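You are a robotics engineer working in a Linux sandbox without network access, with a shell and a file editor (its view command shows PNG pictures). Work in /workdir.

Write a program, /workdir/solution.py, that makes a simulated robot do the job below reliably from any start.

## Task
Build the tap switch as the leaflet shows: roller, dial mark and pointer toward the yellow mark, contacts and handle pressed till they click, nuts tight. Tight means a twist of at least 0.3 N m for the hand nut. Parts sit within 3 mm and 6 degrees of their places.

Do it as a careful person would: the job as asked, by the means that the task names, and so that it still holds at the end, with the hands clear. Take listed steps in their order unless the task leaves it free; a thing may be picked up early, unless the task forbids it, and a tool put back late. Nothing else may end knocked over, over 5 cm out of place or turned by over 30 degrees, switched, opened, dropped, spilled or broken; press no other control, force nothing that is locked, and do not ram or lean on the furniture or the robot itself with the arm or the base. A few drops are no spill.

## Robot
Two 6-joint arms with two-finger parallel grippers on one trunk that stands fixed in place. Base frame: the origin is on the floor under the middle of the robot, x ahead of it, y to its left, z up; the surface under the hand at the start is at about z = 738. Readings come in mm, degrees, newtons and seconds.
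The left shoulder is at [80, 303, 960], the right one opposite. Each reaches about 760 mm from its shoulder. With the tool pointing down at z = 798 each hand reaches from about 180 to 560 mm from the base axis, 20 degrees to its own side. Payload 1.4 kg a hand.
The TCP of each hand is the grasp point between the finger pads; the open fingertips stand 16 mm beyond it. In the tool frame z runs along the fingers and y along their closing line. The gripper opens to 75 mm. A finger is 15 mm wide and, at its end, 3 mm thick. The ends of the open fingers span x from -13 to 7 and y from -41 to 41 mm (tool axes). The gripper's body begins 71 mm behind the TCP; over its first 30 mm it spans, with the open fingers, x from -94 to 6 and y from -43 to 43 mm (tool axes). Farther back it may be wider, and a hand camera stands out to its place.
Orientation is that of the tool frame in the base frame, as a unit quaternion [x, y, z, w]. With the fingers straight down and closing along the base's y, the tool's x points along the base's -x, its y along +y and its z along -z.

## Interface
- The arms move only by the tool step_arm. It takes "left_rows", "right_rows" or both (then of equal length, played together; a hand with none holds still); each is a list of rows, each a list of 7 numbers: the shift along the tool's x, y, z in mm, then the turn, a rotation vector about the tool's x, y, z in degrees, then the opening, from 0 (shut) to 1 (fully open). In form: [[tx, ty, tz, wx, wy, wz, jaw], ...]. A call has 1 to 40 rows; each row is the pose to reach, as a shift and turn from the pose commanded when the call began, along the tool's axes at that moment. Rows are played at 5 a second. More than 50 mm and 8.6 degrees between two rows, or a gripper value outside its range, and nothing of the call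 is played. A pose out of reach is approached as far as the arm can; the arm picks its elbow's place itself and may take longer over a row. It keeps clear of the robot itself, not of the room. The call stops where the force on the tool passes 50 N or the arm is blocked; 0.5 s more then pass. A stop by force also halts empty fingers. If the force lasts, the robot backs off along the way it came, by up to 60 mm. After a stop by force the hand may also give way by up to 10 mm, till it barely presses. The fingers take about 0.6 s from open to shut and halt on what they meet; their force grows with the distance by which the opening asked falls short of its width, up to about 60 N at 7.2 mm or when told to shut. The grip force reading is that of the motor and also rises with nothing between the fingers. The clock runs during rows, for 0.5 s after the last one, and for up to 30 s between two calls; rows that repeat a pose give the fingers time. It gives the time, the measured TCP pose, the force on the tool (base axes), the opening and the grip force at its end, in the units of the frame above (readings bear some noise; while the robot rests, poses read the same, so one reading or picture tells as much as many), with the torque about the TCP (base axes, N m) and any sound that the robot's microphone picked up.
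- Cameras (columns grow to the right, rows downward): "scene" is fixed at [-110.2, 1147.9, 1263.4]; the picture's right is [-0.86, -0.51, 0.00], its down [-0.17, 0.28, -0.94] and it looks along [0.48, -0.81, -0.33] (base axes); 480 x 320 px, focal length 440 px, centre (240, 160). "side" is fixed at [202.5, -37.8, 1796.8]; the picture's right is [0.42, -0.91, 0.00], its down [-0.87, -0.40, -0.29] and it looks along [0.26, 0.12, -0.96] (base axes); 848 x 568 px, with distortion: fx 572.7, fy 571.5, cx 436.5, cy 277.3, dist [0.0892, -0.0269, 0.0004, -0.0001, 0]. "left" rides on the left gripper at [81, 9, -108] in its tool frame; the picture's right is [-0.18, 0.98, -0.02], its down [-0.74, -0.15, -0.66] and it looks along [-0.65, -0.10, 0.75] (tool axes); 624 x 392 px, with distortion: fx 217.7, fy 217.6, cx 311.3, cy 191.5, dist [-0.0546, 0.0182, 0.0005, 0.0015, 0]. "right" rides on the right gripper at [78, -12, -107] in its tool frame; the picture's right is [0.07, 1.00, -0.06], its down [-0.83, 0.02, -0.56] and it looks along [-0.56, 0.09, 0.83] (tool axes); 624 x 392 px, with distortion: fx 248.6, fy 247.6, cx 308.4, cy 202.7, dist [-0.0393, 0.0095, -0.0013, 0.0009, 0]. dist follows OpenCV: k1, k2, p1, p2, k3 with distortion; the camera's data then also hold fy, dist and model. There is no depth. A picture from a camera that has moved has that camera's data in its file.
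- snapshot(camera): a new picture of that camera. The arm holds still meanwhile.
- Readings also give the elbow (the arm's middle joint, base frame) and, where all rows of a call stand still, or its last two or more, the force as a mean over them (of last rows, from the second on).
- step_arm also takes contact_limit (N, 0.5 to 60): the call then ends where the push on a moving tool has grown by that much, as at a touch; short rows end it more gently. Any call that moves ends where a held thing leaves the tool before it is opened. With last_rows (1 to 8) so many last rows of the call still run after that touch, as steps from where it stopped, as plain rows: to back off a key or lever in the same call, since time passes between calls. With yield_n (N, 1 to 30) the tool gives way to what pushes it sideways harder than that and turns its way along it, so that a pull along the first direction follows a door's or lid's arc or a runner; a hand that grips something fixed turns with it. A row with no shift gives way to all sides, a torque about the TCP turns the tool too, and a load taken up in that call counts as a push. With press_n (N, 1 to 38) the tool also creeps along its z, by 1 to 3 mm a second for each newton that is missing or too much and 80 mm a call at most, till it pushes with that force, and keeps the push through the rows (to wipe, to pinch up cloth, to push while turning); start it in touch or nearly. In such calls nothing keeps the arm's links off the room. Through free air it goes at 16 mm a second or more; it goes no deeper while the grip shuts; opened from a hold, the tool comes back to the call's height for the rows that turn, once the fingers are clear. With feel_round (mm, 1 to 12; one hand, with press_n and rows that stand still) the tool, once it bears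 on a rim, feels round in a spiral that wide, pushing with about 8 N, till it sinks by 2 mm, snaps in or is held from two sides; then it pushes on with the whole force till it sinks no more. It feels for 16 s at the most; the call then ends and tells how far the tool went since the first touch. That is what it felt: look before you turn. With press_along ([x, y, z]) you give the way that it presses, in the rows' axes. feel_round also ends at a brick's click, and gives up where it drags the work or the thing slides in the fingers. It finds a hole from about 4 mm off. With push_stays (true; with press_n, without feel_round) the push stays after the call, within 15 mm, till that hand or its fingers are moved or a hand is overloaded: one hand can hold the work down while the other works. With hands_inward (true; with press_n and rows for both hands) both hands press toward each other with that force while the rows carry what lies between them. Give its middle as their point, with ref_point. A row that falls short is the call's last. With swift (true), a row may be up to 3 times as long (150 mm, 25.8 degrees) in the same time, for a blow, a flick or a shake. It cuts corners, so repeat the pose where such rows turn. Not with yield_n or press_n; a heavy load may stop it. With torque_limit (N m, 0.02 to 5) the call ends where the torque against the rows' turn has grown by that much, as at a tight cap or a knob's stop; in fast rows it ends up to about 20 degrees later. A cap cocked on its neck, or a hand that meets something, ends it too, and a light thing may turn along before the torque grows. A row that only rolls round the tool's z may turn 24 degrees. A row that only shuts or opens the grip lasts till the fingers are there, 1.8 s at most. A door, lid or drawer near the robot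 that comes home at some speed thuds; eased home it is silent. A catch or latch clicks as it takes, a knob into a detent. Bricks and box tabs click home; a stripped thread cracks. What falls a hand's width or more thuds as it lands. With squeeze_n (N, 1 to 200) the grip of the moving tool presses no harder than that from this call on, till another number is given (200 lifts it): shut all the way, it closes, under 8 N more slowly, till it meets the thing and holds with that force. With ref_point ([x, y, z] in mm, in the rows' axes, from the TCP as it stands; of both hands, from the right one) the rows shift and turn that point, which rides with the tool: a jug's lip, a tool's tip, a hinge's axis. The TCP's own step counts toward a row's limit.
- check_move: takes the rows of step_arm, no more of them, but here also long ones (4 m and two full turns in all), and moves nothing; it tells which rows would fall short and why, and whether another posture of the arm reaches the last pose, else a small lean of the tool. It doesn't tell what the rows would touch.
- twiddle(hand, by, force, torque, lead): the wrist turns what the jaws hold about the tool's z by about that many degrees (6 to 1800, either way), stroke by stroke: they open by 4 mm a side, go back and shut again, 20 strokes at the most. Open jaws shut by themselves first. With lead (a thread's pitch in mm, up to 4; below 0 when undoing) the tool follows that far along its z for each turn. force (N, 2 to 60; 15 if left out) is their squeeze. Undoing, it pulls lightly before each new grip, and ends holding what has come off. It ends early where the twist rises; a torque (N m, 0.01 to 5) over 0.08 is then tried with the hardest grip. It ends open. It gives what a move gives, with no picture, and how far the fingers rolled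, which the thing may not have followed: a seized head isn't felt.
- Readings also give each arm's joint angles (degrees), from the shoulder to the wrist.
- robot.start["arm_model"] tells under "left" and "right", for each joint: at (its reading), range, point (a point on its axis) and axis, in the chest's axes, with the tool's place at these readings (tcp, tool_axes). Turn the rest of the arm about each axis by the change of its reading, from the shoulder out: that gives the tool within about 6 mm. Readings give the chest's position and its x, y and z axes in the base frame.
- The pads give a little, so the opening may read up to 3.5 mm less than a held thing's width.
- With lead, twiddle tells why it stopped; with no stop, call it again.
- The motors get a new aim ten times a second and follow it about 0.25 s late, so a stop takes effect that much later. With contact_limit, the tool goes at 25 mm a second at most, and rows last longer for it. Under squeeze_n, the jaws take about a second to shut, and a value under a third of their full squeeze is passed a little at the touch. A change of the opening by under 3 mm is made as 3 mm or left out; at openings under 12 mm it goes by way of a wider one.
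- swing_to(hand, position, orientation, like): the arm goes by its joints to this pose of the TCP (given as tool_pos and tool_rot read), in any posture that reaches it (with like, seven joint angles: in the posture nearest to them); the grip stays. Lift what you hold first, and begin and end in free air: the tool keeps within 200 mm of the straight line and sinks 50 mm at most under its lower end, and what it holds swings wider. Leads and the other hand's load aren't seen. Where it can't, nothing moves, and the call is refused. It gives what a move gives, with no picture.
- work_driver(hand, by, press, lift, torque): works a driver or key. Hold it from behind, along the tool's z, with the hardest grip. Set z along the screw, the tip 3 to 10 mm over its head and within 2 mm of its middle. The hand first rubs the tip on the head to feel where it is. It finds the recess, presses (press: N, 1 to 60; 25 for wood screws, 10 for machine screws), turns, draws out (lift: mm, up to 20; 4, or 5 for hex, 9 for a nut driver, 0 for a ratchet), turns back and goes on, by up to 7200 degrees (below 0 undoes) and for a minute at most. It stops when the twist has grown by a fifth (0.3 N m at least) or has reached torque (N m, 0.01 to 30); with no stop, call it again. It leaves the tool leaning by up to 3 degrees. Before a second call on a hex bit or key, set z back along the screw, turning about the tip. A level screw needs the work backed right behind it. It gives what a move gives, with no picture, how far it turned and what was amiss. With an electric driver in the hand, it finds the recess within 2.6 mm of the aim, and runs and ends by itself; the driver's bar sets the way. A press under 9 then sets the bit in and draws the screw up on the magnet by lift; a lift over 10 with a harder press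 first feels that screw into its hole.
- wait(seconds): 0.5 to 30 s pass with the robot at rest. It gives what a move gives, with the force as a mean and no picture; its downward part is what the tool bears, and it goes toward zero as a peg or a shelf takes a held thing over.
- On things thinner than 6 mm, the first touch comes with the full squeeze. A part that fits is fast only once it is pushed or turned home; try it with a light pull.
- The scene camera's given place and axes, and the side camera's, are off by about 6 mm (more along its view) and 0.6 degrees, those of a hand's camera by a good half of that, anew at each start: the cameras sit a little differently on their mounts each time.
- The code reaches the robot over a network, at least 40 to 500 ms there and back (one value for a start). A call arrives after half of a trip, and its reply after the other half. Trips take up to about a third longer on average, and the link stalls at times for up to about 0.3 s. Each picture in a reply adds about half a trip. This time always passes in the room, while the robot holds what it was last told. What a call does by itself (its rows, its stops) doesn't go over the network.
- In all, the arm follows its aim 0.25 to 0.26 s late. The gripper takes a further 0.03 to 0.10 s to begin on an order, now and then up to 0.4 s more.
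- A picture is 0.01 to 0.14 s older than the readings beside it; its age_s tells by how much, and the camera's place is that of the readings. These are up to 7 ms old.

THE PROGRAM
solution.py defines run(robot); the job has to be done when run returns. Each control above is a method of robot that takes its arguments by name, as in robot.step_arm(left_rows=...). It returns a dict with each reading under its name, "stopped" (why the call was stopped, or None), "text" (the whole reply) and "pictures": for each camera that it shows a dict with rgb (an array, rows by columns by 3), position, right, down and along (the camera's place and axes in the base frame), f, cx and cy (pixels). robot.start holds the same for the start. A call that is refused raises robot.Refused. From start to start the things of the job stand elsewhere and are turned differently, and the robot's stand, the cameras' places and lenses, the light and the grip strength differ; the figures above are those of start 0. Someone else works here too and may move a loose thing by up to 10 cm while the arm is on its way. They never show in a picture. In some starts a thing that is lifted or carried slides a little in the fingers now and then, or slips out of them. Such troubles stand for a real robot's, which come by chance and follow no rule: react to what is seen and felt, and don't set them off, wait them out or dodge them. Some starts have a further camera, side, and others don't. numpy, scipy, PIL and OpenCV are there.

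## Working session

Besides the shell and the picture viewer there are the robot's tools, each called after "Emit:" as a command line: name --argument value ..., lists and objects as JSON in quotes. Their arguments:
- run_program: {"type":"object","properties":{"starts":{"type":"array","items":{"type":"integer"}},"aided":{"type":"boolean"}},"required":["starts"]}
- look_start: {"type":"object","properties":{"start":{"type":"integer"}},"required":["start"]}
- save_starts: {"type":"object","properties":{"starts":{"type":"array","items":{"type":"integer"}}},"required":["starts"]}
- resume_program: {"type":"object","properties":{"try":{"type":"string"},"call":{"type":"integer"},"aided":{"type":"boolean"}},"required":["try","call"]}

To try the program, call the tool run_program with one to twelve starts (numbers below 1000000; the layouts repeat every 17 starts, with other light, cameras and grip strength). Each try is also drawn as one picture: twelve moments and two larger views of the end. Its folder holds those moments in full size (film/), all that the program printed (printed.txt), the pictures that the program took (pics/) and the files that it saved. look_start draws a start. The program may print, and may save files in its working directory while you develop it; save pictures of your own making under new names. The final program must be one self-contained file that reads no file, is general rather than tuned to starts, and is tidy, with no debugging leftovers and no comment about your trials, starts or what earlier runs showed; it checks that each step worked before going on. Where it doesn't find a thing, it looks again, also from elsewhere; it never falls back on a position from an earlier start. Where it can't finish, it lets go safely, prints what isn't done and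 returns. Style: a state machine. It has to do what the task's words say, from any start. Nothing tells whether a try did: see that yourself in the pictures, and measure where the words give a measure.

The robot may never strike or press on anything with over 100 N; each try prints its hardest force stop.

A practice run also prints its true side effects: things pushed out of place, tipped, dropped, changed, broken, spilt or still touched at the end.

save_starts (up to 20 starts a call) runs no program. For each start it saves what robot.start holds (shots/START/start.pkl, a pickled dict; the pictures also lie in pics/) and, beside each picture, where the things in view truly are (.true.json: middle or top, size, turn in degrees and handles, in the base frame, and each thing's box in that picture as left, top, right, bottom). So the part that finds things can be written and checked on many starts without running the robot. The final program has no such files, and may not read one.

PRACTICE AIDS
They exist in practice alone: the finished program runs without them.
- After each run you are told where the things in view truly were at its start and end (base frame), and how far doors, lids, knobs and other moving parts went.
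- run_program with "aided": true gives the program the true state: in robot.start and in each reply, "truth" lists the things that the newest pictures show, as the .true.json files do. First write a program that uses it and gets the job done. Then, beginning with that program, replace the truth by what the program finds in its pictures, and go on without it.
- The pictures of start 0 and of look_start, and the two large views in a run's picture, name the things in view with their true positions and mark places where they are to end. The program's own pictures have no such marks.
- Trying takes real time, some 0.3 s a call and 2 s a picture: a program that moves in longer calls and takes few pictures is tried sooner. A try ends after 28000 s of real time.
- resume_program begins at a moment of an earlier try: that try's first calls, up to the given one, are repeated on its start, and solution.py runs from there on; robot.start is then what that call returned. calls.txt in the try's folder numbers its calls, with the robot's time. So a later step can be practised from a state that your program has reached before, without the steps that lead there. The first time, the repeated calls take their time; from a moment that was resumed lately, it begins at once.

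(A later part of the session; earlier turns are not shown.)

View /workdir/tmp/a.png

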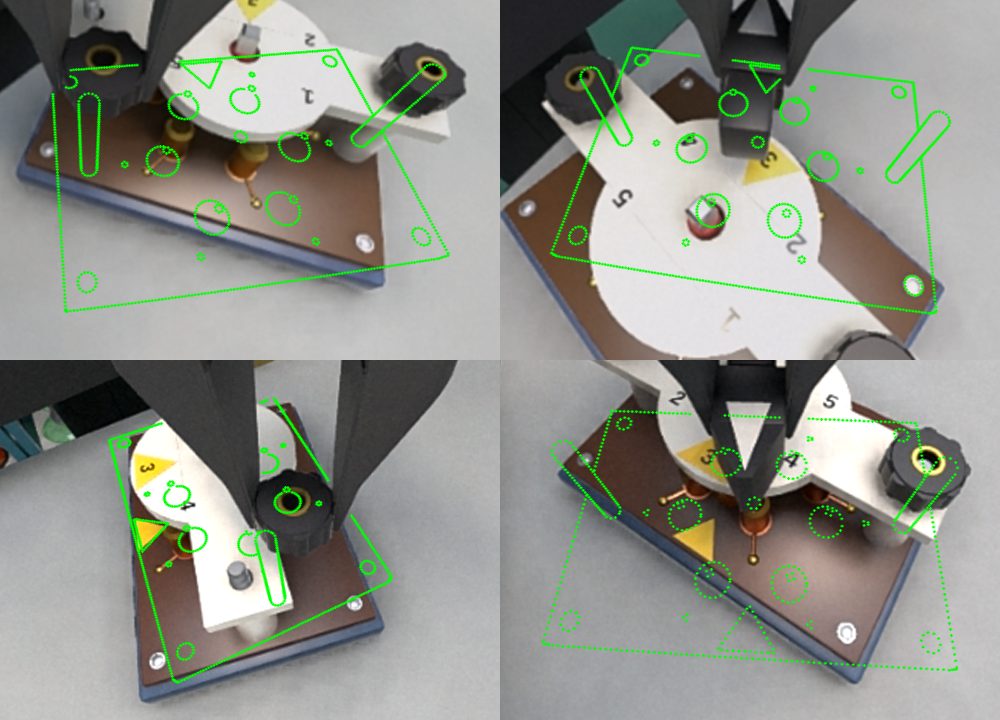

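```bash
cd /workdir && cat build.sh && wc -l src/* && cat src/j_job.py
```

```text
#!/bin/bash
# build.sh [extra python lines...]  |  build.sh final
cd /workdir
if [ "$1" = final ]; then cat src/*.py | grep -v '^ *note(' > solution.py
else cat src/*.py dev/wrap.py > solution.py; for l in "$@"; do echo "$l" >> solution.py; done; fi
python3 -c "compile(open('solution.py').read(),'s','exec')" && wc -l solution.py
   84 src/a_geometry.py
  117 src/b_shapes.py
   41 src/c_kinematics.py
  190 src/d_view.py
  194 src/e_arm.py
  115 src/f_parts.py
   82 src/g_scene.py
  203 src/h_bench.py
  228 src/i_plan.py
  430 src/j_job.py
 1684 total


# ---------------------------------------------------------------- the job

class State(Enum):
    SURVEY = auto()
    FIND_BASE = auto()
    PLAN = auto()
    SEARCH = auto()
    TOW = auto()
    APPROACH = auto()
    NUDGE = auto()
    PICK_UP = auto()
    SET_DOWN = auto()
    INSERT = auto()
    PRESS = auto()
    VERIFY = auto()
    PRESS_AGAIN = auto()
    TIGHTEN = auto()
    RECOVER = auto()
    FINISH = auto()


# x, distance from the middle line, z and forward tilt of the hand for the pictures that cover the table
LOOKOUTS = ((300, 380, 1000, 0), (430, 380, 1000, 15), (555, 360, 975, 25), (500, 120, 975, 25), (430, 130, 1000, 15),
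            (300, 130, 1000, 0))


class Job:
    """A state machine: each state has a method of its name, which returns the next state."""

    def __init__(self, robot):
        self.robot = robot
        self.arms = [Arm(robot, hand) for hand in HANDS]
        self.bench = Bench(self.arms)
        self.arm = self.move = self.held = None
        self.leads = []  # places where a missing part may be
        self.random = np.random.default_rng(0)
        self.patience = 120  # plans that may still be made

    def run(self, state=State.SURVEY):
        while state:
            note("STATE", state.name, job=self)
            try:
                state = getattr(self, state.name.lower())()
            except (Setback, self.robot.Refused) as setback:
                print(f"{state.name}: {setback}")
                self.patience -= 3
                state = None if state is State.FINISH else State.RECOVER if self.patience > -20 else State.FINISH

    # ---- helpers

    def park(self, arm):
        arm.travel(shift(250, 480 * arm.side, 960) @ rot("z", 45 * arm.side) @ DOWN, self.bench.relief())

    def call_up(self, arm):
        if self.arm not in (arm, None):
            self.park(self.arm)
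        self.arm = arm
        return arm

    def look_from(self, arm, T):
        self.call_up(arm).jaw = FULL_OPENING
        arm.travel(T, self.bench.relief())
        return arm.look(self.bench.table)

    def look_over(self, arm):
        turn = rot("z", self.random.uniform(-25, 25) if self.bench.base else 0)
        return [self.look_from(arm, shift(x, y * arm.side, z) @ rot("y", -tilt) @ DOWN @ turn) for x, y, z, tilt in LOOKOUTS]

    def look_at(self, arm, place, count, nearest=False):
        """Views of a place from postures that differ as much as they can, or else just enough."""
        stand_off = [shift(*-arm.eye[:3, 3] - distance * np.array([-0.27, 0, 0.96])) for distance in (260, 320)]
        tools = np.array([shift(*place) @ rot("z", turn) @ rot("y", tilt) @ rot("x", lean) @ DOWN @ back for turn in TURNS
                          for tilt in (-30, -15, 0, 15, 30) for lean in (-20, 0, 20) for back in stand_off])
        (joints, leeway), (x, y, z) = arm.solve(tools), tools[:, :3, 3].T
        fine = (leeway > 8) & (z > self.bench.table + 145) & (y * arm.side > -200) & (x > 280) & (x < 560)
        fine[fine] = self.bench.relief().gap(apply(tools[fine], arm.cloud(FULL_OPENING, 30)), 20) > 20
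        tools, joints = tools[fine], joints[fine]
        novelty = self.random.uniform(0.8, 1, len(tools)) * (70 if nearest else 200)
        for _ in range(min(count, len(tools))):
            best = np.argmax(novelty - 0.2 * abs(joints - arm.joints).max(1))
            yield self.look_from(arm, tools[best])
            novelty = np.minimum(novelty, length((joints - joints[best]) * (1, 1, 1, 2, 2, 0.7)))

    def both_arms(self):
        return sorted(self.arms, key=lambda arm: arm is not self.arm)

    def forget(self, part):
        if part in self.bench.parts:
            self.leads = [point(part.pose, part.kind.shape.middle)]
            self.bench.parts.remove(part)

    def carry(self, T):
        """Takes the held part to a pose, and sees how it now sits in the fingers."""
        arm, part = self.arm, self.move.part
        arm.travel(T @ inverse(self.held), self.bench.relief([part]), apply(self.held, part.kind.skin))
        view = arm.look(self.bench.table)
        free, view.free = view.free, np.ones_like(view.free)
        axes = np.kron(np.eye(2), arm.pose[:3, :3])
        kept, slid = (fit(view, part.kind.shape, arm.pose @ self.held, axes @ doubt @ axes.T,
                          [(gripper(round(arm.width)), arm.pose)], slide)
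                      for doubt, slide in ((spread(2, 0.5, 1.5, 0.5, 2, 1), 8), (spread(6, 4, 6, 1, 12, 4), 20)))
        found = slid if slid.score > kept.score + 0.2 else kept
        note("in hand", kept.score * 100, slid.score * 100, found.share * 100, difference(inverse(arm.pose) @ found.pose, self.held), arm.width, view=view, items=[(part.kind.shape, found.pose)])
        if found.score > 0.2:
            self.held = inverse(arm.pose) @ found.pose
        elif len(self.move.way) > 1:
            raise Setback(f"the {part.kind.name} doesn't sit right in the fingers")
        part.pose, view.free = arm.pose @ self.held, free
        return view

    def sight_seat(self, view, seat):
        found = self.bench.sight_base(view)
        note("base", found.score * 100, found.share * 100, difference(found.pose, self.bench.base.pose), view=view, items=[(self.bench.kinds.base.shape, found.pose)])
        if found.score < self.bench.SURE:
            self.bench.base_moved = True
            raise Setback("the base is not where it was")
        return found.pose @ seat

    def touch(self, home, height):
        """Brings the tool over a pose, just clear of a height, and lowers it. Tells how far above the pose it stays."""
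        arm, above = self.arm, shift(z=height + 3) @ home
        arm.follow([shift(z=max(above[2, 3] - arm.pose[2, 3], 0)) @ arm.pose, above, above])
        arm.settle(above, (0.8, 0.8, 2), 3)
        return arm.lower(home)

    def let_go(self, rise):
        self.arm.grip(self.move.width + 2 * PLAY)
        self.held = None
        self.arm.line(shift(z=rise) @ self.arm.pose)

    # ---- states

    def survey(self):
        """Finds the base, calibrates the arms on it, and finds the parts."""
        bench, views = self.bench, []
        self.arm = self.arms[1]
        for arm in self.arms:
            for y, z in (300, 900), (220, 930), (380, 880):
                self.call_up(arm).travel(shift(330, y * arm.side, z) @ rot("y", 10) @ DOWN, bench.relief())
                if arm.find_eye(bench.table):
                    break
            views += self.look_over(arm)
        if not bench.discover_base(views):
            self.patience -= 25
            raise Setback("the base is not to be seen")
        closer = [view for arm in self.both_arms() for view in self.look_at(arm, bench.base.pose[:3, 3], 4)]
        bench.calibrate(views + closer)
        self.leads = bench.discover(views + closer)
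        bench.fixtures = [(STAND, part.pose) for part in bench.parts if part.kind is bench.kinds.plate]
        return State.PLAN

    def find_base(self):
        """Calibrates the arms on the base, after it has been moved."""
        bench, place = self.bench, self.bench.base.pose[:3, 3]
        views = [view for arm in self.both_arms() for view in self.look_at(arm, place, 4)]
        if not bench.discover_base(views):
            return State.SURVEY
        bench.calibrate(views)
        self.leads = bench.discover(views)
        return State.PLAN

    def plan(self):
        """Chooses the next move: the base has to be at the work place, then the parts follow in the leaflet's order."""
        bench, kinds = self.bench, self.bench.kinds
        self.patience, self.move = self.patience - 1, None
        loose, base_pose, reserved = [part for part in bench.parts if part.seat is None], bench.base.pose, []
        if self.patience <= 0:
            return State.FINISH
        if bench.base_moved:
            return State.FIND_BASE
        for part in bench.fitted():
            if not part.fast and part.tries < 3:
                part.tries += 1
                planner, state = (plan_twist, State.TIGHTEN) if part.kind is kinds.nut else (plan_press, State.PRESS_AGAIN)
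                self.move = planner(bench, self.both_arms(), part)
                return state if self.move.cost < np.inf else State.FINISH
        if not bench.complete:
            return State.SEARCH
        if not loose:
            return State.FINISH
        if length(base_pose[:2, 3] - WORK_PLACE) > 30 and not bench.fitted(kinds.spacer):
            self.move, way, loose = plan_tow(bench, self.arms)
            if self.move.cost == np.inf:
                return State.FINISH
            if not loose:
                return State.TOW
            base_pose, reserved = way[-1], [(kinds.base.shape, T) for T in way[::2]]
        kind = min((part.kind for part in loose), key=kinds.order.index)
        parts = [part for part in loose if part.kind is kind]
        router = Router(bench, self.arms, kind, base_pose, reserved)
        self.move = cheapest(map(router.first_move, parts))
        if reserved or self.move.cost > 1.2:
            router.add_stopovers()
            self.move = cheapest(map(router.first_move, parts))
        if self.move.cost == np.inf:
            self.move = cheapest(map(router.nudge, parts))
        return State.APPROACH if self.move.cost < np.inf else State.FINISH

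    def search(self):
        """Looks for missing parts, first where they are suspected, then all over the table."""
        bench = self.bench
        if self.leads:
            x, y, _ = self.leads.pop(0)
            arm = self.arm if y * self.arm.side > -100 else self.both_arms()[1]
            views = []
            for view in self.look_at(arm, (np.clip(x, 300, 580), y, bench.table), 3, nearest=True):
                views.append(view)
                if len(views) > 1:
                    bench.discover(views)
                if bench.complete:
                    break
        else:
            self.patience -= 10
            self.leads = bench.discover([view for arm in self.both_arms() for view in self.look_over(arm)])
        return State.PLAN

    def tow(self):
        """Tows the base by a stud."""
        move, bench = self.move, self.bench
        arm = self.call_up(move.arm)
        arm.jaw = 32
        arm.travel(shift(z=60) @ move.tool, bench.relief())
        tool = self.sight_seat(arm.look(bench.table), move.grasp)
        arm.follow([shift(z=35) @ tool, shift(z=18) @ tool, tool, tool])
        arm.settle(tool, 2)
        arm.grip(0, squeeze_n=200)
        if arm.width < 3:
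            raise Setback("the fingers missed the stud")
        tools, bench.base_moved = move.way @ move.grasp, True
        arm.follow([*tools, tools[-1]], 11 * unit(np.gradient([*tools, tools[-1]], axis=0)[:, :3, 3]))
        note("towed", difference(arm.pose, tools[-1]), arm.width)
        arm.line(tools[-1], 25, trim=arm.strain)
        note("towed", difference(arm.pose, tools[-1]), arm.width, move.way[-1][:2, 3], heading(move.way[-1][:2, 0]))
        arm.follow([arm.pose])
        bench.base.pose = shift(*(point(arm.pose, PINCH) - point(tools[-1], PINCH))[:2]) @ move.way[-1]
        self.let_go(45)
        return State.FIND_BASE

    def approach(self):
        """Hovers over the part and sees whether it is still there."""
        move, bench = self.move, self.bench
        arm, part = self.call_up(move.arm), move.part
        arm.jaw = min(FULL_OPENING, 2 * part.kind.shape.radius + 20)
        arm.travel(shift(z=60) @ move.tool, bench.relief())
        view = arm.look(bench.table)
        found = bench.locate(part, [view], 8, enough=bench.LIKELY)
        note(arm.hand, part.kind.name, type(move).__name__, move.cost, found.score * 100, found.share * 100, found.pose[:3, 3], difference(found.pose, part.pose), view=view, items=[(part.kind.shape, found.pose)])
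        if found.score < (bench.LIKELY if part.kind is bench.kinds.spacer else bench.SURE - 0.05):
            self.forget(part)
            return State.SEARCH
        off = difference(found.pose, part.pose)
        move.follow(found.pose @ inverse(part.pose) if len(part.kind.twins(part.pose)) == 1 else shift(*off[:3]))
        part.pose = found.pose
        if length(off[:3]) > 12 or arm.solve(move.tool)[1] < -2:
            return State.PLAN
        return State.NUDGE if isinstance(move, Nudge) else State.PICK_UP

    def nudge(self):
        arm, tools = self.arm, self.move.tools
        arm.jaw = 0
        above = shift(z=35) @ tools[0]
        arm.follow([above, above, *(T for A, B in zip([above, *tools], tools) for T in between(A, B, 5)), tools[-1]])
        arm.line(shift(z=40) @ tools[-1])
        self.move.part.pose = self.move.outcome
        self.forget(self.move.part)
        return State.SEARCH

    def pick_up(self):
        arm, move = self.arm, self.move
        arm.jaw = min(FULL_OPENING, move.width + 2 * PLAY)
        arm.follow(shift(z=[50, 40, 28, 16, 6, 0, 0]) @ move.tool)
        note("down", difference(arm.pose, move.tool))
        arm.settle(move.tool, (2.5, 2.5, 2), 2)
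        arm.grip(0, squeeze_n=35)
        note("gripped", arm.width, move.width, difference(arm.pose, move.tool))
        if abs(arm.width - move.width) > 5:
            raise Setback(f"the fingers missed the {move.part.kind.name}")
        slip = difference(inverse(arm.pose) @ move.tool, np.eye(4)) * (1, 0, 1, 0, 1, 0)  # the pads set the rest right
        self.held = nudged(np.eye(4), slip) @ inverse(move.grasp)
        return State.SET_DOWN if move.seat is None else State.INSERT

    def set_down(self):
        arm, part, goal = self.arm, self.move.part, self.move.way[-1]
        above = shift(z=30) @ eased(goal @ inverse(self.held), 16)
        self.carry(above @ self.held)
        tool = eased(goal @ inverse(self.held), 16)
        arm.follow(shift(z=[18, 8, 3, 0, -2, -2]) @ tool)
        note("set", difference(arm.pose, tool), goal[:3, 3], difference(arm.pose @ self.held, goal))
        part.pose = shift(*difference(arm.pose, tool)[:2]) @ goal
        self.let_go(35)
        return State.PLAN

    def insert(self):
        """Puts the part on its pin, feeling round about for it if it doesn't slide on at once."""
        arm, bench, kind, seat = self.arm, self.bench, self.move.part.kind, self.move.seat
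        arm.heard = ""
        view = self.carry(shift(z=kind.entry + 12) @ bench.base.pose @ seat)
        place = self.sight_seat(view, seat)
        if kind is bench.kinds.nut:  # it sinks so little that the stud's height has to be felt first
            sight = unit(view.pose[:3, 3] - place[:3, 3])
            error = self.touch(place @ inverse(self.held) @ shift(y=5), kind.entry + 2) - kind.entry
            note("probed", error)
            place = shift(*np.clip(error, -4, 4) * sight / sight[2]) @ place
        height, sunk = kind.entry, kind.short + min(5, (kind.entry - kind.short) / 2)
        for attempt in range(3 if kind is bench.kinds.contact else 9):
            x, y, _ = point(rot("z", 137.5 * attempt), 1.3 * attempt ** 0.5 * X)
            turn = self.random.normal() * 40 / kind.shape.radius * (attempt > 1 and not kind.is_round)
            home = place @ shift(x, y) @ rot("z", turn) @ inverse(self.held)
            height = self.touch(home, height)
            note("tried", attempt, difference(arm.pose, place @ inverse(self.held)))
            if height > sunk:
                arm.rub(shift(z=height) @ home, 5)
                height = arm.lower(shift(*difference(arm.pose, home)[:2]) @ home)
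                note("rubbed", attempt, difference(arm.pose, place @ inverse(self.held)))
            if height < sunk and length(difference(arm.pose @ self.held, place)[:2]) < 6:
                return State.PRESS if kind in (bench.kinds.contact, bench.kinds.handle) else State.VERIFY
            height = max(height, kind.entry - 2)
        raise Setback(f"the {kind.name} doesn't go on")

    def press(self):
        """Presses the held part harder and harder till it clicks."""
        self.arm.grip(0, squeeze_n=200)
        self.move.part.fast = self.arm.press_home()
        return State.VERIFY

    def verify(self):
        """Lets go and, unless the part has clicked, sees whether it sits in its place."""
        arm, bench, part = self.arm, self.bench, self.move.part
        self.let_go(45)
        part.seat = self.move.seat
        part.pose = bench.base.pose @ part.seat
        if not part.fast:
            views = itertools.chain([arm.look(bench.table)], self.look_at(arm, part.pose[:3, 3], 2))
            if any(bench.shows_seated(part, view) for view in views):
                part.fast = not part.kind.short
            else:
                print(f"The {part.kind.name} is not in its place.")
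                self.forget(part)
        return State.PLAN

    def press_again(self):
        """Presses a part home with shut fingers on its top."""
        bench, move = self.bench, self.move
        arm = self.call_up(move.arm)
        arm.jaw = 0
        arm.travel(shift(z=35) @ move.tool, bench.relief())
        tool = self.sight_seat(arm.look(bench.table), move.part.seat) @ move.grasp
        arm.line(shift(z=5) @ tool, 50)
        arm.settle(shift(z=5) @ tool, (0.8, 0.8, 2))
        arm.heard = ""
        arm.lower(tool)
        move.part.fast = arm.press_home()
        arm.line(shift(z=35) @ tool)
        return State.PLAN

    def tighten(self):
        """Runs a nut down in long strokes. Where it resists, small steps follow till it is tight or the pads slip."""
        bench, move = self.bench, self.move
        arm, roll, turned = self.call_up(move.arm), move.sweep % LOBE, 0
        arm.jaw = move.width + 2 * PLAY
        arm.travel(shift(z=35) @ move.tool @ rot("z", roll), bench.relief())
        start = self.sight_seat(arm.look(bench.table), move.part.seat) @ move.grasp

        def roll_by(degrees, **options):
            tools = start @ rot("z", roll + np.linspace(0, degrees, int(abs(degrees) / 8) + 2)[1:])
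            return arm.follow([*tools, tools[-1]], **options)

        arm.line(start @ rot("z", roll), 50)
        wary, twists = 0, [0]
        while turned < 3200 and len(twists) < 12 and max(twists) < 2 * TIGHT:
            if roll > move.sweep - 4:
                back = roll // LOBE * LOBE or roll  # whole lobes, so that the shutting fingers don't turn the nut
                arm.grip(move.width + 2 * PLAY)
                roll_by(-back)
                roll -= back
            if arm.jaw:
                arm.grip(0, squeeze_n=200)
            if abs(arm.width - move.width) > 5:
                raise Setback("the fingers missed the hand nut")
            stroke = 4 if wary else move.sweep - roll
            stopped = roll_by(stroke, torque_limit=1.0 if wary else 0.4)["stopped"]
            if stopped:
                stroke = wrap(heading((inverse(start) @ arm.pose)[:2, 0]) - roll - stroke / 2) + stroke / 2
            roll, turned, resists = roll + stroke, turned + max(stroke, 4), arm.twist > TIGHT / 2
            note("stroke", wary, roll, turned, arm.width, arm.twist * 100, difference(arm.pose, start @ rot("z", roll)), arm.strain[5], bool(stopped), arm.heard)
            wary = 2 if stopped or resists else max(wary - 1, 0)
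            twists = twists + [arm.twist] * resists if wary else [0]
        arm.follow([arm.pose])
        self.let_go(30)
        move.part.fast = max(twists) > TIGHT
        return State.PLAN

    def recover(self):
        """Puts back what the hand still holds, or else has the part looked for."""
        arm, move = self.arm, self.move
        if not self.bench.base:
            return State.SURVEY if self.patience > 0 else State.FINISH
        arm.relax()
        if move and move.arm:
            move.arm.mishaps.append(move.tool if self.held is None else move.way[-1] @ move.grasp)
        if self.held is not None:
            arm.grip(0)
            if arm.width > 4 and self.patience > -10:
                arm.line(shift(z=move.part.kind.entry + 10) @ arm.pose, 40)
                move.way = move.way[:1]
                return State.SET_DOWN
            move.part.pose, self.held = arm.pose @ self.held, None
        arm.grip(max(arm.width + 2 * PLAY, arm.jaw))
        if move and move.part and move.part.seat is None:
            self.forget(move.part)
        self.move = None
        arm.line(shift(z=np.clip(self.bench.table + 170 - arm.pose[2, 3], 0, 45)) @ arm.pose)
        return State.PLAN

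    def finish(self):
        for kind in self.bench.kinds.order:
            fitted = self.bench.fitted(kind)
            if len(fitted) < len(kind.seats):
                print(f"Not done: {len(kind.seats) - len(fitted)} x {kind.name} not fitted.")
            if not all(part.fast for part in fitted):
                print(f"Not done: a {kind.name} is in its place, but not fast.")
        for arm in self.both_arms():
            arm.jaw = FULL_OPENING
            self.park(arm)


def run(robot):
    Job(robot).run()
```

```bash
cd /workdir && cat src/e_arm.py src/f_parts.py
```

```text
# ---------------------------------------------------------------- an arm

FULL_OPENING = 75.0
FINGERTIP = 14.5  # how far the shut fingers reach beyond the tool's origin
PINCH = np.array([0.0, 0.0, 11.0])  # where the pads hold, in the tool's frame
FRICTION_LAG = np.array([0.1, 0.28, 0.08, 0.1, 0.12, 0.12])  # degrees by which a moving joint trails
# How far the mount, the joints and the tool tend to be, and may be, from where the motors reckon them.
ERROR_MEAN = np.r_[0, 0, 0, 0, -1.1, 0, 0, 1.75, 0, 0, 0, 0, 1.3, 0, -0.3, 0, -0.1, 0]
ERROR_SPREAD = np.r_[6, 6, 4, 0.4, 0.5, 0.5, 0.3, 0.5, 0.6, 3, 2, 2.5, 1, 0.8, 1.5, 0.25, 0.25, 0.25]


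class Setback(Exception):
    """A step did not work and has to be planned anew."""


@lru_cache(64)
def gripper(width):
    heel, knuckle, root = (-67.9, 2.1, -58), (5.8, 7.5, -12.5), (6.1, 2.1, -53.4)
    tip = [(5.6, 0.1, 14.5), (-7, 0.1, 14.3), (5.6, 2.8, 14.5), knuckle, root, heel]
    back = [(5.8, 1, -12.5), knuckle, (6.1, 24.4, -53.4), root, (-30, 6, -58)]
    fingers = [Solid((np.array(piece) + (0, width / 2, 0)) * (1, side, 1), DARK)
               for side in (1, -1) for piece in (tip, back)]
    span = width / 2 + 28
    return Shape(fingers + [prism(rectangle(-30, 9, -span, span), -75, -51), prism(rectangle(-94, -30, -span, span), -75, -56),
                            prism(rectangle(-94, 9, -45, 45), -101, -64), turned([(32, -101), (32, -140)], x=-44)])


class Arm:
    """An arm with its camera. Poses are true ones; `errors` tells how the motors' readings differ from them."""

    def __init__(self, robot, hand):
        self.robot, self.hand, self.side = robot, hand, 1 if hand == "left" else -1
        self.mount = shift(*robot.start["chest position"]) @ shift(60, 300 * self.side)
        self.errors, self.heard = ERROR_MEAN, ""
        self.take(robot.start)
        self.aim, self.jaw = self.reading, FULL_OPENING
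        self.mishaps = []  # tool poses of moves that went wrong
        self.adrift = True  # the robot's own aim may differ from self.aim
        self.eye = inverse(self.reading) @ View(robot.start["pictures"][hand]).pose

    def take(self, reply):
        q, side = reply[f"{self.hand}_joint angles"], self.side
        self.joints = np.array([-side * q[0], q[1], q[3], q[4], side * (q[5] - 90), -side * q[6]])
        turn = Rotation.from_quat(reply[f"{self.hand}_tool_rot"]).as_matrix()
        self.reading = pose(reply[f"{self.hand}_tool_pos"], turn)
        self.rounding = inverse(chain(self.mount, self.joints)[-1]) @ self.reading
        self.width = reply[f"{self.hand}_width"]
        self.twist = reply[f"{self.hand}_ft_torque"][2]
        self.heard += str(reply.get("heard", ""))
        return reply

    def forward(self, joints, errors):
        return chain(nudged(self.mount, errors[:6]), joints + errors[6:12])[-1] @ nudged(np.eye(4), errors[12:])

    @property
    def pose(self):
        return self.forward(self.joints, self.errors) @ self.rounding

    @property
    def strain(self):
        """How many degrees each joint trails its command."""
        return solve_joints(self.mount, self.aim) - self.joints

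    def solve(self, T):
        """Motor angles for tool poses, and how many degrees they keep from their limits (below 0: out of reach)."""
        flange = T @ inverse(nudged(np.eye(4), self.errors[12:]))
        true = solve_joints(nudged(self.mount, self.errors[:6]), flange)
        joints = true - self.errors[6:12]
        return joints, np.minimum(np.minimum(true, joints) - JOINT_LOW, JOINT_HIGH - joints).min(-1)

    @lru_cache(64)
    def cloud(self, width, step=16):
        """Points on the gripper and its camera."""
        camera = Solid(self.eye[:3, 3] + 20 * unit(np.array(list(itertools.product((-1, 0, 1), repeat=3)))))
        solids = gripper(min(width, FULL_OPENING)).solids[:-1] + [camera]
        return np.vstack([solid.skin(step if solid.tone else 1.5 * step) for solid in solids])

    def play(self, aims, **options):
        """Commands poses, as the motors reckon them, one row each; steps that are too long are divided."""
        rows = [self.aim]
        for aim in aims:
            step = difference(aim, rows[-1])
            rows += list(between(rows[-1], aim, int(max(length(step[:3]) / 48, length(step[3:]) / 8.4)) + 1))
        for i in range(1, len(rows), 40):
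            batch = np.array(rows[i:i + 40])
            steps = difference(inverse(self.aim) @ batch, np.eye(4))
            table = np.column_stack([steps, np.full(len(steps), self.jaw / FULL_OPENING)]).round(4).tolist()
            reply = self.take(self.robot.step_arm(**{f"{self.hand}_rows": table}, **options))
            fell_short = "out of reach" in reply["text"]
            self.adrift = (self.adrift and not reply["stopped"]) or fell_short or "press_n" in options
            self.aim = self.reading if reply["stopped"] or fell_short or "press_n" in options else batch[-1]
            if fell_short:
                raise Setback(f"the {self.hand} arm fell short of its aim")
            if "left the tool" in reply["text"] and not self.jaw:
                raise Setback(f"the {self.hand} hand lost its hold")
            if reply["stopped"]:
                break
        return reply

    def follow(self, poses, force=(0, 0, 0), trim=0.0, **options):
        """Moves through poses, leading the soft joints so that the tool also exerts the force (N)."""
        targets = self.solve(np.array(poses))[0]
        aims, before, lead = [], self.joints, np.zeros(6)
        for joints, push in zip(targets, np.broadcast_to(force, (len(targets), 3))):
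            frames = chain(self.mount, joints)
            lead = np.clip(lead + 2 * (joints - before), -FRICTION_LAG, FRICTION_LAG)
            aims.append(joints + lead + trim + levers(frames, point(frames[-1], PINCH)) @ push / STIFFNESS)
            before = joints
        return self.play(chain(self.mount, np.clip(aims, JOINT_LOW, JOINT_HIGH))[-1], **options)

    def line(self, T, speed=100, **options):
        """Moves straight to a pose at so many mm a second."""
        count = int(length(T[:3, 3] - self.pose[:3, 3]) * 5 / speed) + 1
        return self.follow([*between(self.pose, T, count), T], **options)

    def travel(self, T, relief, load=(), clearance=22):
        """Moves to a pose, rising only as far as the things on the way demand. The load is points on the tool."""
        self.relax()
        start, end = self.solve(self.pose)[0], np.clip(self.solve(T)[0], JOINT_LOW, JOINT_HIGH)
        count = int(max(abs(end - start).max() / 7, length(T[:3, 3] - self.pose[:3, 3]) / 35)) + 2
        way = self.forward(np.linspace(start, end, count), self.errors)
        cloud = np.vstack([self.cloud(round(max(self.jaw, self.width))), np.reshape(load, (-1, 3))])
        needed = np.pad(np.maximum(clearance - relief.gap(apply(way, cloud), 20), 0), 1, "edge")
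        way = shift(z=np.max([needed[:-2], needed[1:-1], needed[2:]], 0)) @ way
        up, down = (int(length(A[:3, 3] - B[:3, 3]) / 22) + 1 for A, B in ((self.pose, way[0]), (way[-1], T)))
        reply = self.follow([*between(self.pose, way[0], up), *way, *between(way[-1], T, down + 1), T])
        if reply["stopped"]:
            raise Setback(f"the {self.hand} arm was stopped: {reply['stopped']}")

    def settle(self, T, tolerance, tries=4):
        """Corrects what friction has left between the tool and a pose."""
        trim = np.zeros(6)
        for _ in range(tries):
            if length((T[:3, 3] - self.pose[:3, 3]) / tolerance) < 1:
                break
            trim += 0.5 * (self.solve(T)[0] - self.solve(self.pose)[0])
            self.follow([T], trim=np.clip(trim, -1.5, 1.5))

    def lower(self, home):
        """Sinks toward a pose in steps till it is there or held up, and tells how far above it the tool stays."""
        while True:
            aim = max(self.pose[2, 3] - home[2, 3] - 11, -3)
            self.line(shift(z=aim) @ home, 25)
            height = self.pose[2, 3] - home[2, 3]
            note("lower", aim, difference(self.pose, home))
            if aim == -3 or height > aim + 4:
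                return height

    def rub(self, T, reach):
        """Slides to and fro through a pose under a light push, each time in another direction."""
        t = np.linspace(0, np.pi, 37)[1:]
        swing = reach * np.sin(6 * t)
        self.follow([*shift(swing * np.cos(t), swing * np.sin(t)) @ T, T], (0, 0, -2))

    def press_home(self):
        """Builds up a push where the tool stands and takes it off again, harder each time, till something clicks."""
        ramp = np.outer([0.2, 0.4, 0.6, 0.8, 1, 1, 1, 1, 0.7, 0.4, 0.1, 0], (0, 0, -1))
        for force in (16, 28, 38, 44):
            if "snap" not in self.heard:
                self.follow([self.pose] * len(ramp), force * ramp)
                note("pressed", force, self.pose[:3, 3], self.heard)
        return "snap" in self.heard

    def relax(self):
        """Commands the present pose outright, so that the aim is known again after the robot has moved by itself."""
        if self.adrift:
            self.aim, turn = self.reading, Rotation.from_matrix(self.reading[:3, :3]).as_quat()
            with contextlib.suppress(self.robot.Refused):
                self.take(self.robot.swing_to(hand=self.hand, position=self.aim[:3, 3].tolist(), orientation=turn.tolist()))
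                self.adrift = False

    def grip(self, opening, **options):
        self.jaw = min(opening, FULL_OPENING)
        return self.play([self.aim] * 2, **options)

    def look(self, table):
        view = View(self.robot.snapshot(camera=self.hand)["pictures"][self.hand])
        view.arm, view.joints, view.rounding = self, self.joints, self.rounding
        view.pose = self.pose @ self.eye
        view.free = 1 - view.stencil(gripper(round(self.width)), self.pose, 2)
        view.balance(table)
        return view

    def find_eye(self, table):
        """Finds the camera's true place on the hand from the fingers' outline."""
        self.grip(50)
        view = self.look(table)
        view.free[:] = 1
        found = fit(view, gripper(self.width), self.pose, spread(4, 4, 4, 0.35, 0.35, 0.35), (), 22, (6, 4, 2.5, 1.5))
        if found.score > 0.5:
            self.eye = inverse(found.pose) @ view.pose
        return found.score > 0.5


# ---------------------------------------------------------------- the parts
# A part's frame has its origin at the foot of its bore, z up and its mark toward -y. That of the base lies on its
# top face. Sizes are nominal; the catalogue scales them.

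BASE_HEIGHT, STAND_HEIGHT = 27.5, 14.0
PINS, STUDS, MARK = circle(36, 0, n=6), circle(74, 0, n=2), np.array([0.0, -54, 0])
X, Y, Z = np.eye(3)
ALONG_X, ALONG_Y, ALONG_Z = rot("z", 90), np.eye(4), rot("x", 90)  # lines along which the jaws close
UPRIGHT, LYING, UPSIDE_DOWN = np.eye(4), rot("x", 90), rot("y", 180)
TIGHT = 0.3  # N m
LOBE = 45  # degrees from one lobe of a hand nut to the next
TURNS = np.arange(0, 360, 15)
STAND = Shape([prism(rectangle(-36, 36, -45, 45), -STAND_HEIGHT, 0)])  # what the dial plate first lies on


def base_shape():
    solids = [prism(rectangle(-90, 90, -62.5, 62.5), -7.5, 0, WARM), prism(rectangle(-95, 95, -67.5, 67.5), -27.5, -7.5),
              turned([(3.5, 0), (3.5, 18.8), (2.9, 19.8)])]
    solids += [turned([(4, 0), (4, 63.5), (3.6, 64.5)], ANY, x) for x in STUDS[:, 0]]
    solids += [turned([(2.5, 0), (2.5, 12.1), (1.7, 13.1)], None, x, y) for x, y, _ in PINS]
    loops = [flat([(-12.6, -60.4), (12.6, -60.4), (0, -41.6)], 0.2), circle(2.9, 19.8)]
    loops += [circle(4.05, 1.35, x, y) for x, y in rectangle(-80, 80, -53, 53)]
    for x, y, _ in PINS:
        loops += [circle(8.2, 0.3, x, y), circle(1.7, 13.1, x, y), circle(1.4, 0.7, 1.55 * x, 1.55 * y)]
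    return Shape(solids, [(loop, LIGHT, 1) for loop in loops])


def contact_shape():
    return Shape([turned([(6.2, 0), (6.8, 0.7), (6.8, 21.5), (5.1, 23.7)], GOLD)], [(circle(2.8, -0.1), DARK, -1)])


def rotor_shape():
    return Shape([turned([(8.2, 0), (8.2, 24.2)], WARM), prism(rectangle(-7.5, 7.5, -27.4, 7.6), 24.2, 29.3, WARM),
                  turned([(12.8, 0.3), (12.8, 21.5)], WARM, 0, -21.4), turned([(6.05, 29.3), (6.05, 55.5)], WARM),
                  prism(rectangle(-4.05, 4.05, -4.05, 4.05), 55.5, 66.5, ANY)])


def spacer_shape():
    return Shape([turned([(10.9, 0), (10.9, 43.3)], ANY)],
                 [(circle(10.9, 43.4), ANY, 1), (circle(4.5, 43.4), DARK, 1), (circle(4.5, -0.1), DARK, -1)])


def plate_shape():
    half = np.vstack([flat([(39, -17.9), (90, -17.9), (90, 17.9), (39, 17.9)], 8.05), circle(43, 8.05, n=120)[9:52]])
    marks = [(np.vstack([half, half * [-1, -1, 1]]), ANY, 1), (flat([(-13, -40.4), (13, -40.4), (0, -19)], 8), GOLD, 1)]
    marks += [(circle(r, 8, x), DARK, 1) for r, x in ((4.9, -74), (7.2, 0), (4.9, 74))]
    return Shape([turned([(43, 0), (43, 8)]), prism(rectangle(-90, 90, -17.9, 17.9), 0, 8)], marks)


def nut_shape():
    return Shape([turned([(13, 0), (14.3, 1), (14.3, 16.3), (13, 17.6)], DARK)],
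                 [(circle(r, z), tone, side) for r, tone in ((6, LIGHT), (4, DARK)) for z, side in ((17.7, 1), (-0.1, -1))])


def handle_shape():
    outlines = rectangle(-7.4, 7.4, 11, 31.9), rectangle(-11, 11, -11, 11), [(-11, -11), (11, -11), (1.9, -28.4), (-1.9, -28.4)]
    return Shape([prism(outline, 0, 24.2, DARK) for outline in outlines],
                 [(flat([(0, -27.2), (6.8, -3.9), (-6.8, -3.9)], 24.4), LIGHT, 1)])


@dataclass(eq=False)
class Kind:
    name: str
    model: Shape
    spot: tuple  # colour, place and radius of the patch that it is noticed by
    postures: list  # how it can rest, the usual way first
    pinches: list  # place, closing line, width and drawback of each way to hold it
    places: list = ()  # where it belongs on the base
    lead_in: float = 0.0  # how far above its place it meets its pin
    stand_off: float = 0.0  # how far above its place it stays till it is pressed or screwed down
    is_round: bool = False

    def rescale(self, scale):
        self.shape, self.entry, self.short = self.model.scaled(scale), scale * self.lead_in, scale * self.stand_off
        self.colour, self.patch, self.patch_radius = self.spot[0], scale * np.array(self.spot[1]), scale * self.spot[2]
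        self.rests = [shift(z=R[2, 3] - apply(R, self.shape.corners)[:, 2].min()) @ R for R in self.postures]
        self.seats = [shift(*scale * np.array(place)) for place in self.places]
        self.skin = self.shape.skin(3 + self.shape.radius / 12)
        grasps = [(shift(*scale * np.array(place)) @ line @ rot("z", flip) @ rot("y", pitch) @ shift(*-PINCH),
                   scale * width, drawback)
                  for place, line, width, drawback in self.pinches for flip in (0, 180) for pitch in TURNS]
        self.grasps, self.widths, self.drawbacks = (np.array(column) for column in zip(*grasps))

    def twins(self, T):
        """The poses that can't be told from T."""
        return T @ rot("z", TURNS if self.is_round and abs(T[2, 2]) > 0.9 else [0])


class Catalogue:
    def __init__(self):
        lines = rot("z", range(0, 180, 30))
        self.base = Kind("base", base_shape(), (warm_or_dark, (0, 0, 0), 78), [UPRIGHT],
                         [(stud + 48 * Z, line, 8, 0) for stud in STUDS for line in lines])
        self.contact = Kind("contact", contact_shape(), (warm, (0, 0, 12), 7), [LYING, UPRIGHT, UPSIDE_DOWN],
                            [((0, 0, 16), ALONG_X, 14, 0), ((0, 0, 8), ALONG_X, 14, 1.2), ((0, 0, 12), ALONG_Z, 24, 0.6)],
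                            PINS, 13.1, 1.2, is_round=True)
        self.rotor = Kind("rotor", rotor_shape(), (warm, (0, -16, 14), 14),
                          [UPRIGHT, rot("y", 90) @ rot("z", -10), rot("y", -90) @ rot("z", 10)],
                          [((0, 0, 44), line, 12, 0) for line in lines], [(0, 0, 0)], 24)
        self.spacer = Kind("spacer", spacer_shape(), (dim, (0, 0, 43), 4.5), [UPRIGHT, LYING],
                           [((0, 0, 30), ALONG_X, 22, 0)], STUDS, 64.5, is_round=True)
        self.plate = Kind("dial plate", plate_shape(), (warm, (0, -33, 8), 8), [shift(z=STAND_HEIGHT), UPRIGHT],
                          [((x, 0, 4), ALONG_Y, 36, abs(x) / 50 - 1) for x in (-72, -52, 52, 72)], [(0, 0, 44)], 23)
        self.nut = Kind("hand nut", nut_shape(), (dark, (0, 0, 10), 14), [UPRIGHT, LYING],
                        [((0, 0, 10), ALONG_X, 28, 0)], STUDS + 52 * Z, 12.5, 6.7, is_round=True)
        self.handle = Kind("handle", handle_shape(), (dark, (0, 6, 12), 18), [UPRIGHT, *rot("y", [90, -90])],
                           [((0, 0, 12), ALONG_X, 22, 0), ((0, 1.7, 12), ALONG_Y, 60, 1.2)], [(0, 0, 56)], 11, 1.2)
        self.order = [self.contact, self.rotor, self.spacer, self.plate, self.nut, self.handle]
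        self.rescale(1.0)

    def rescale(self, scale):
        for kind in [self.base, *self.order]:
            kind.rescale(scale)
```

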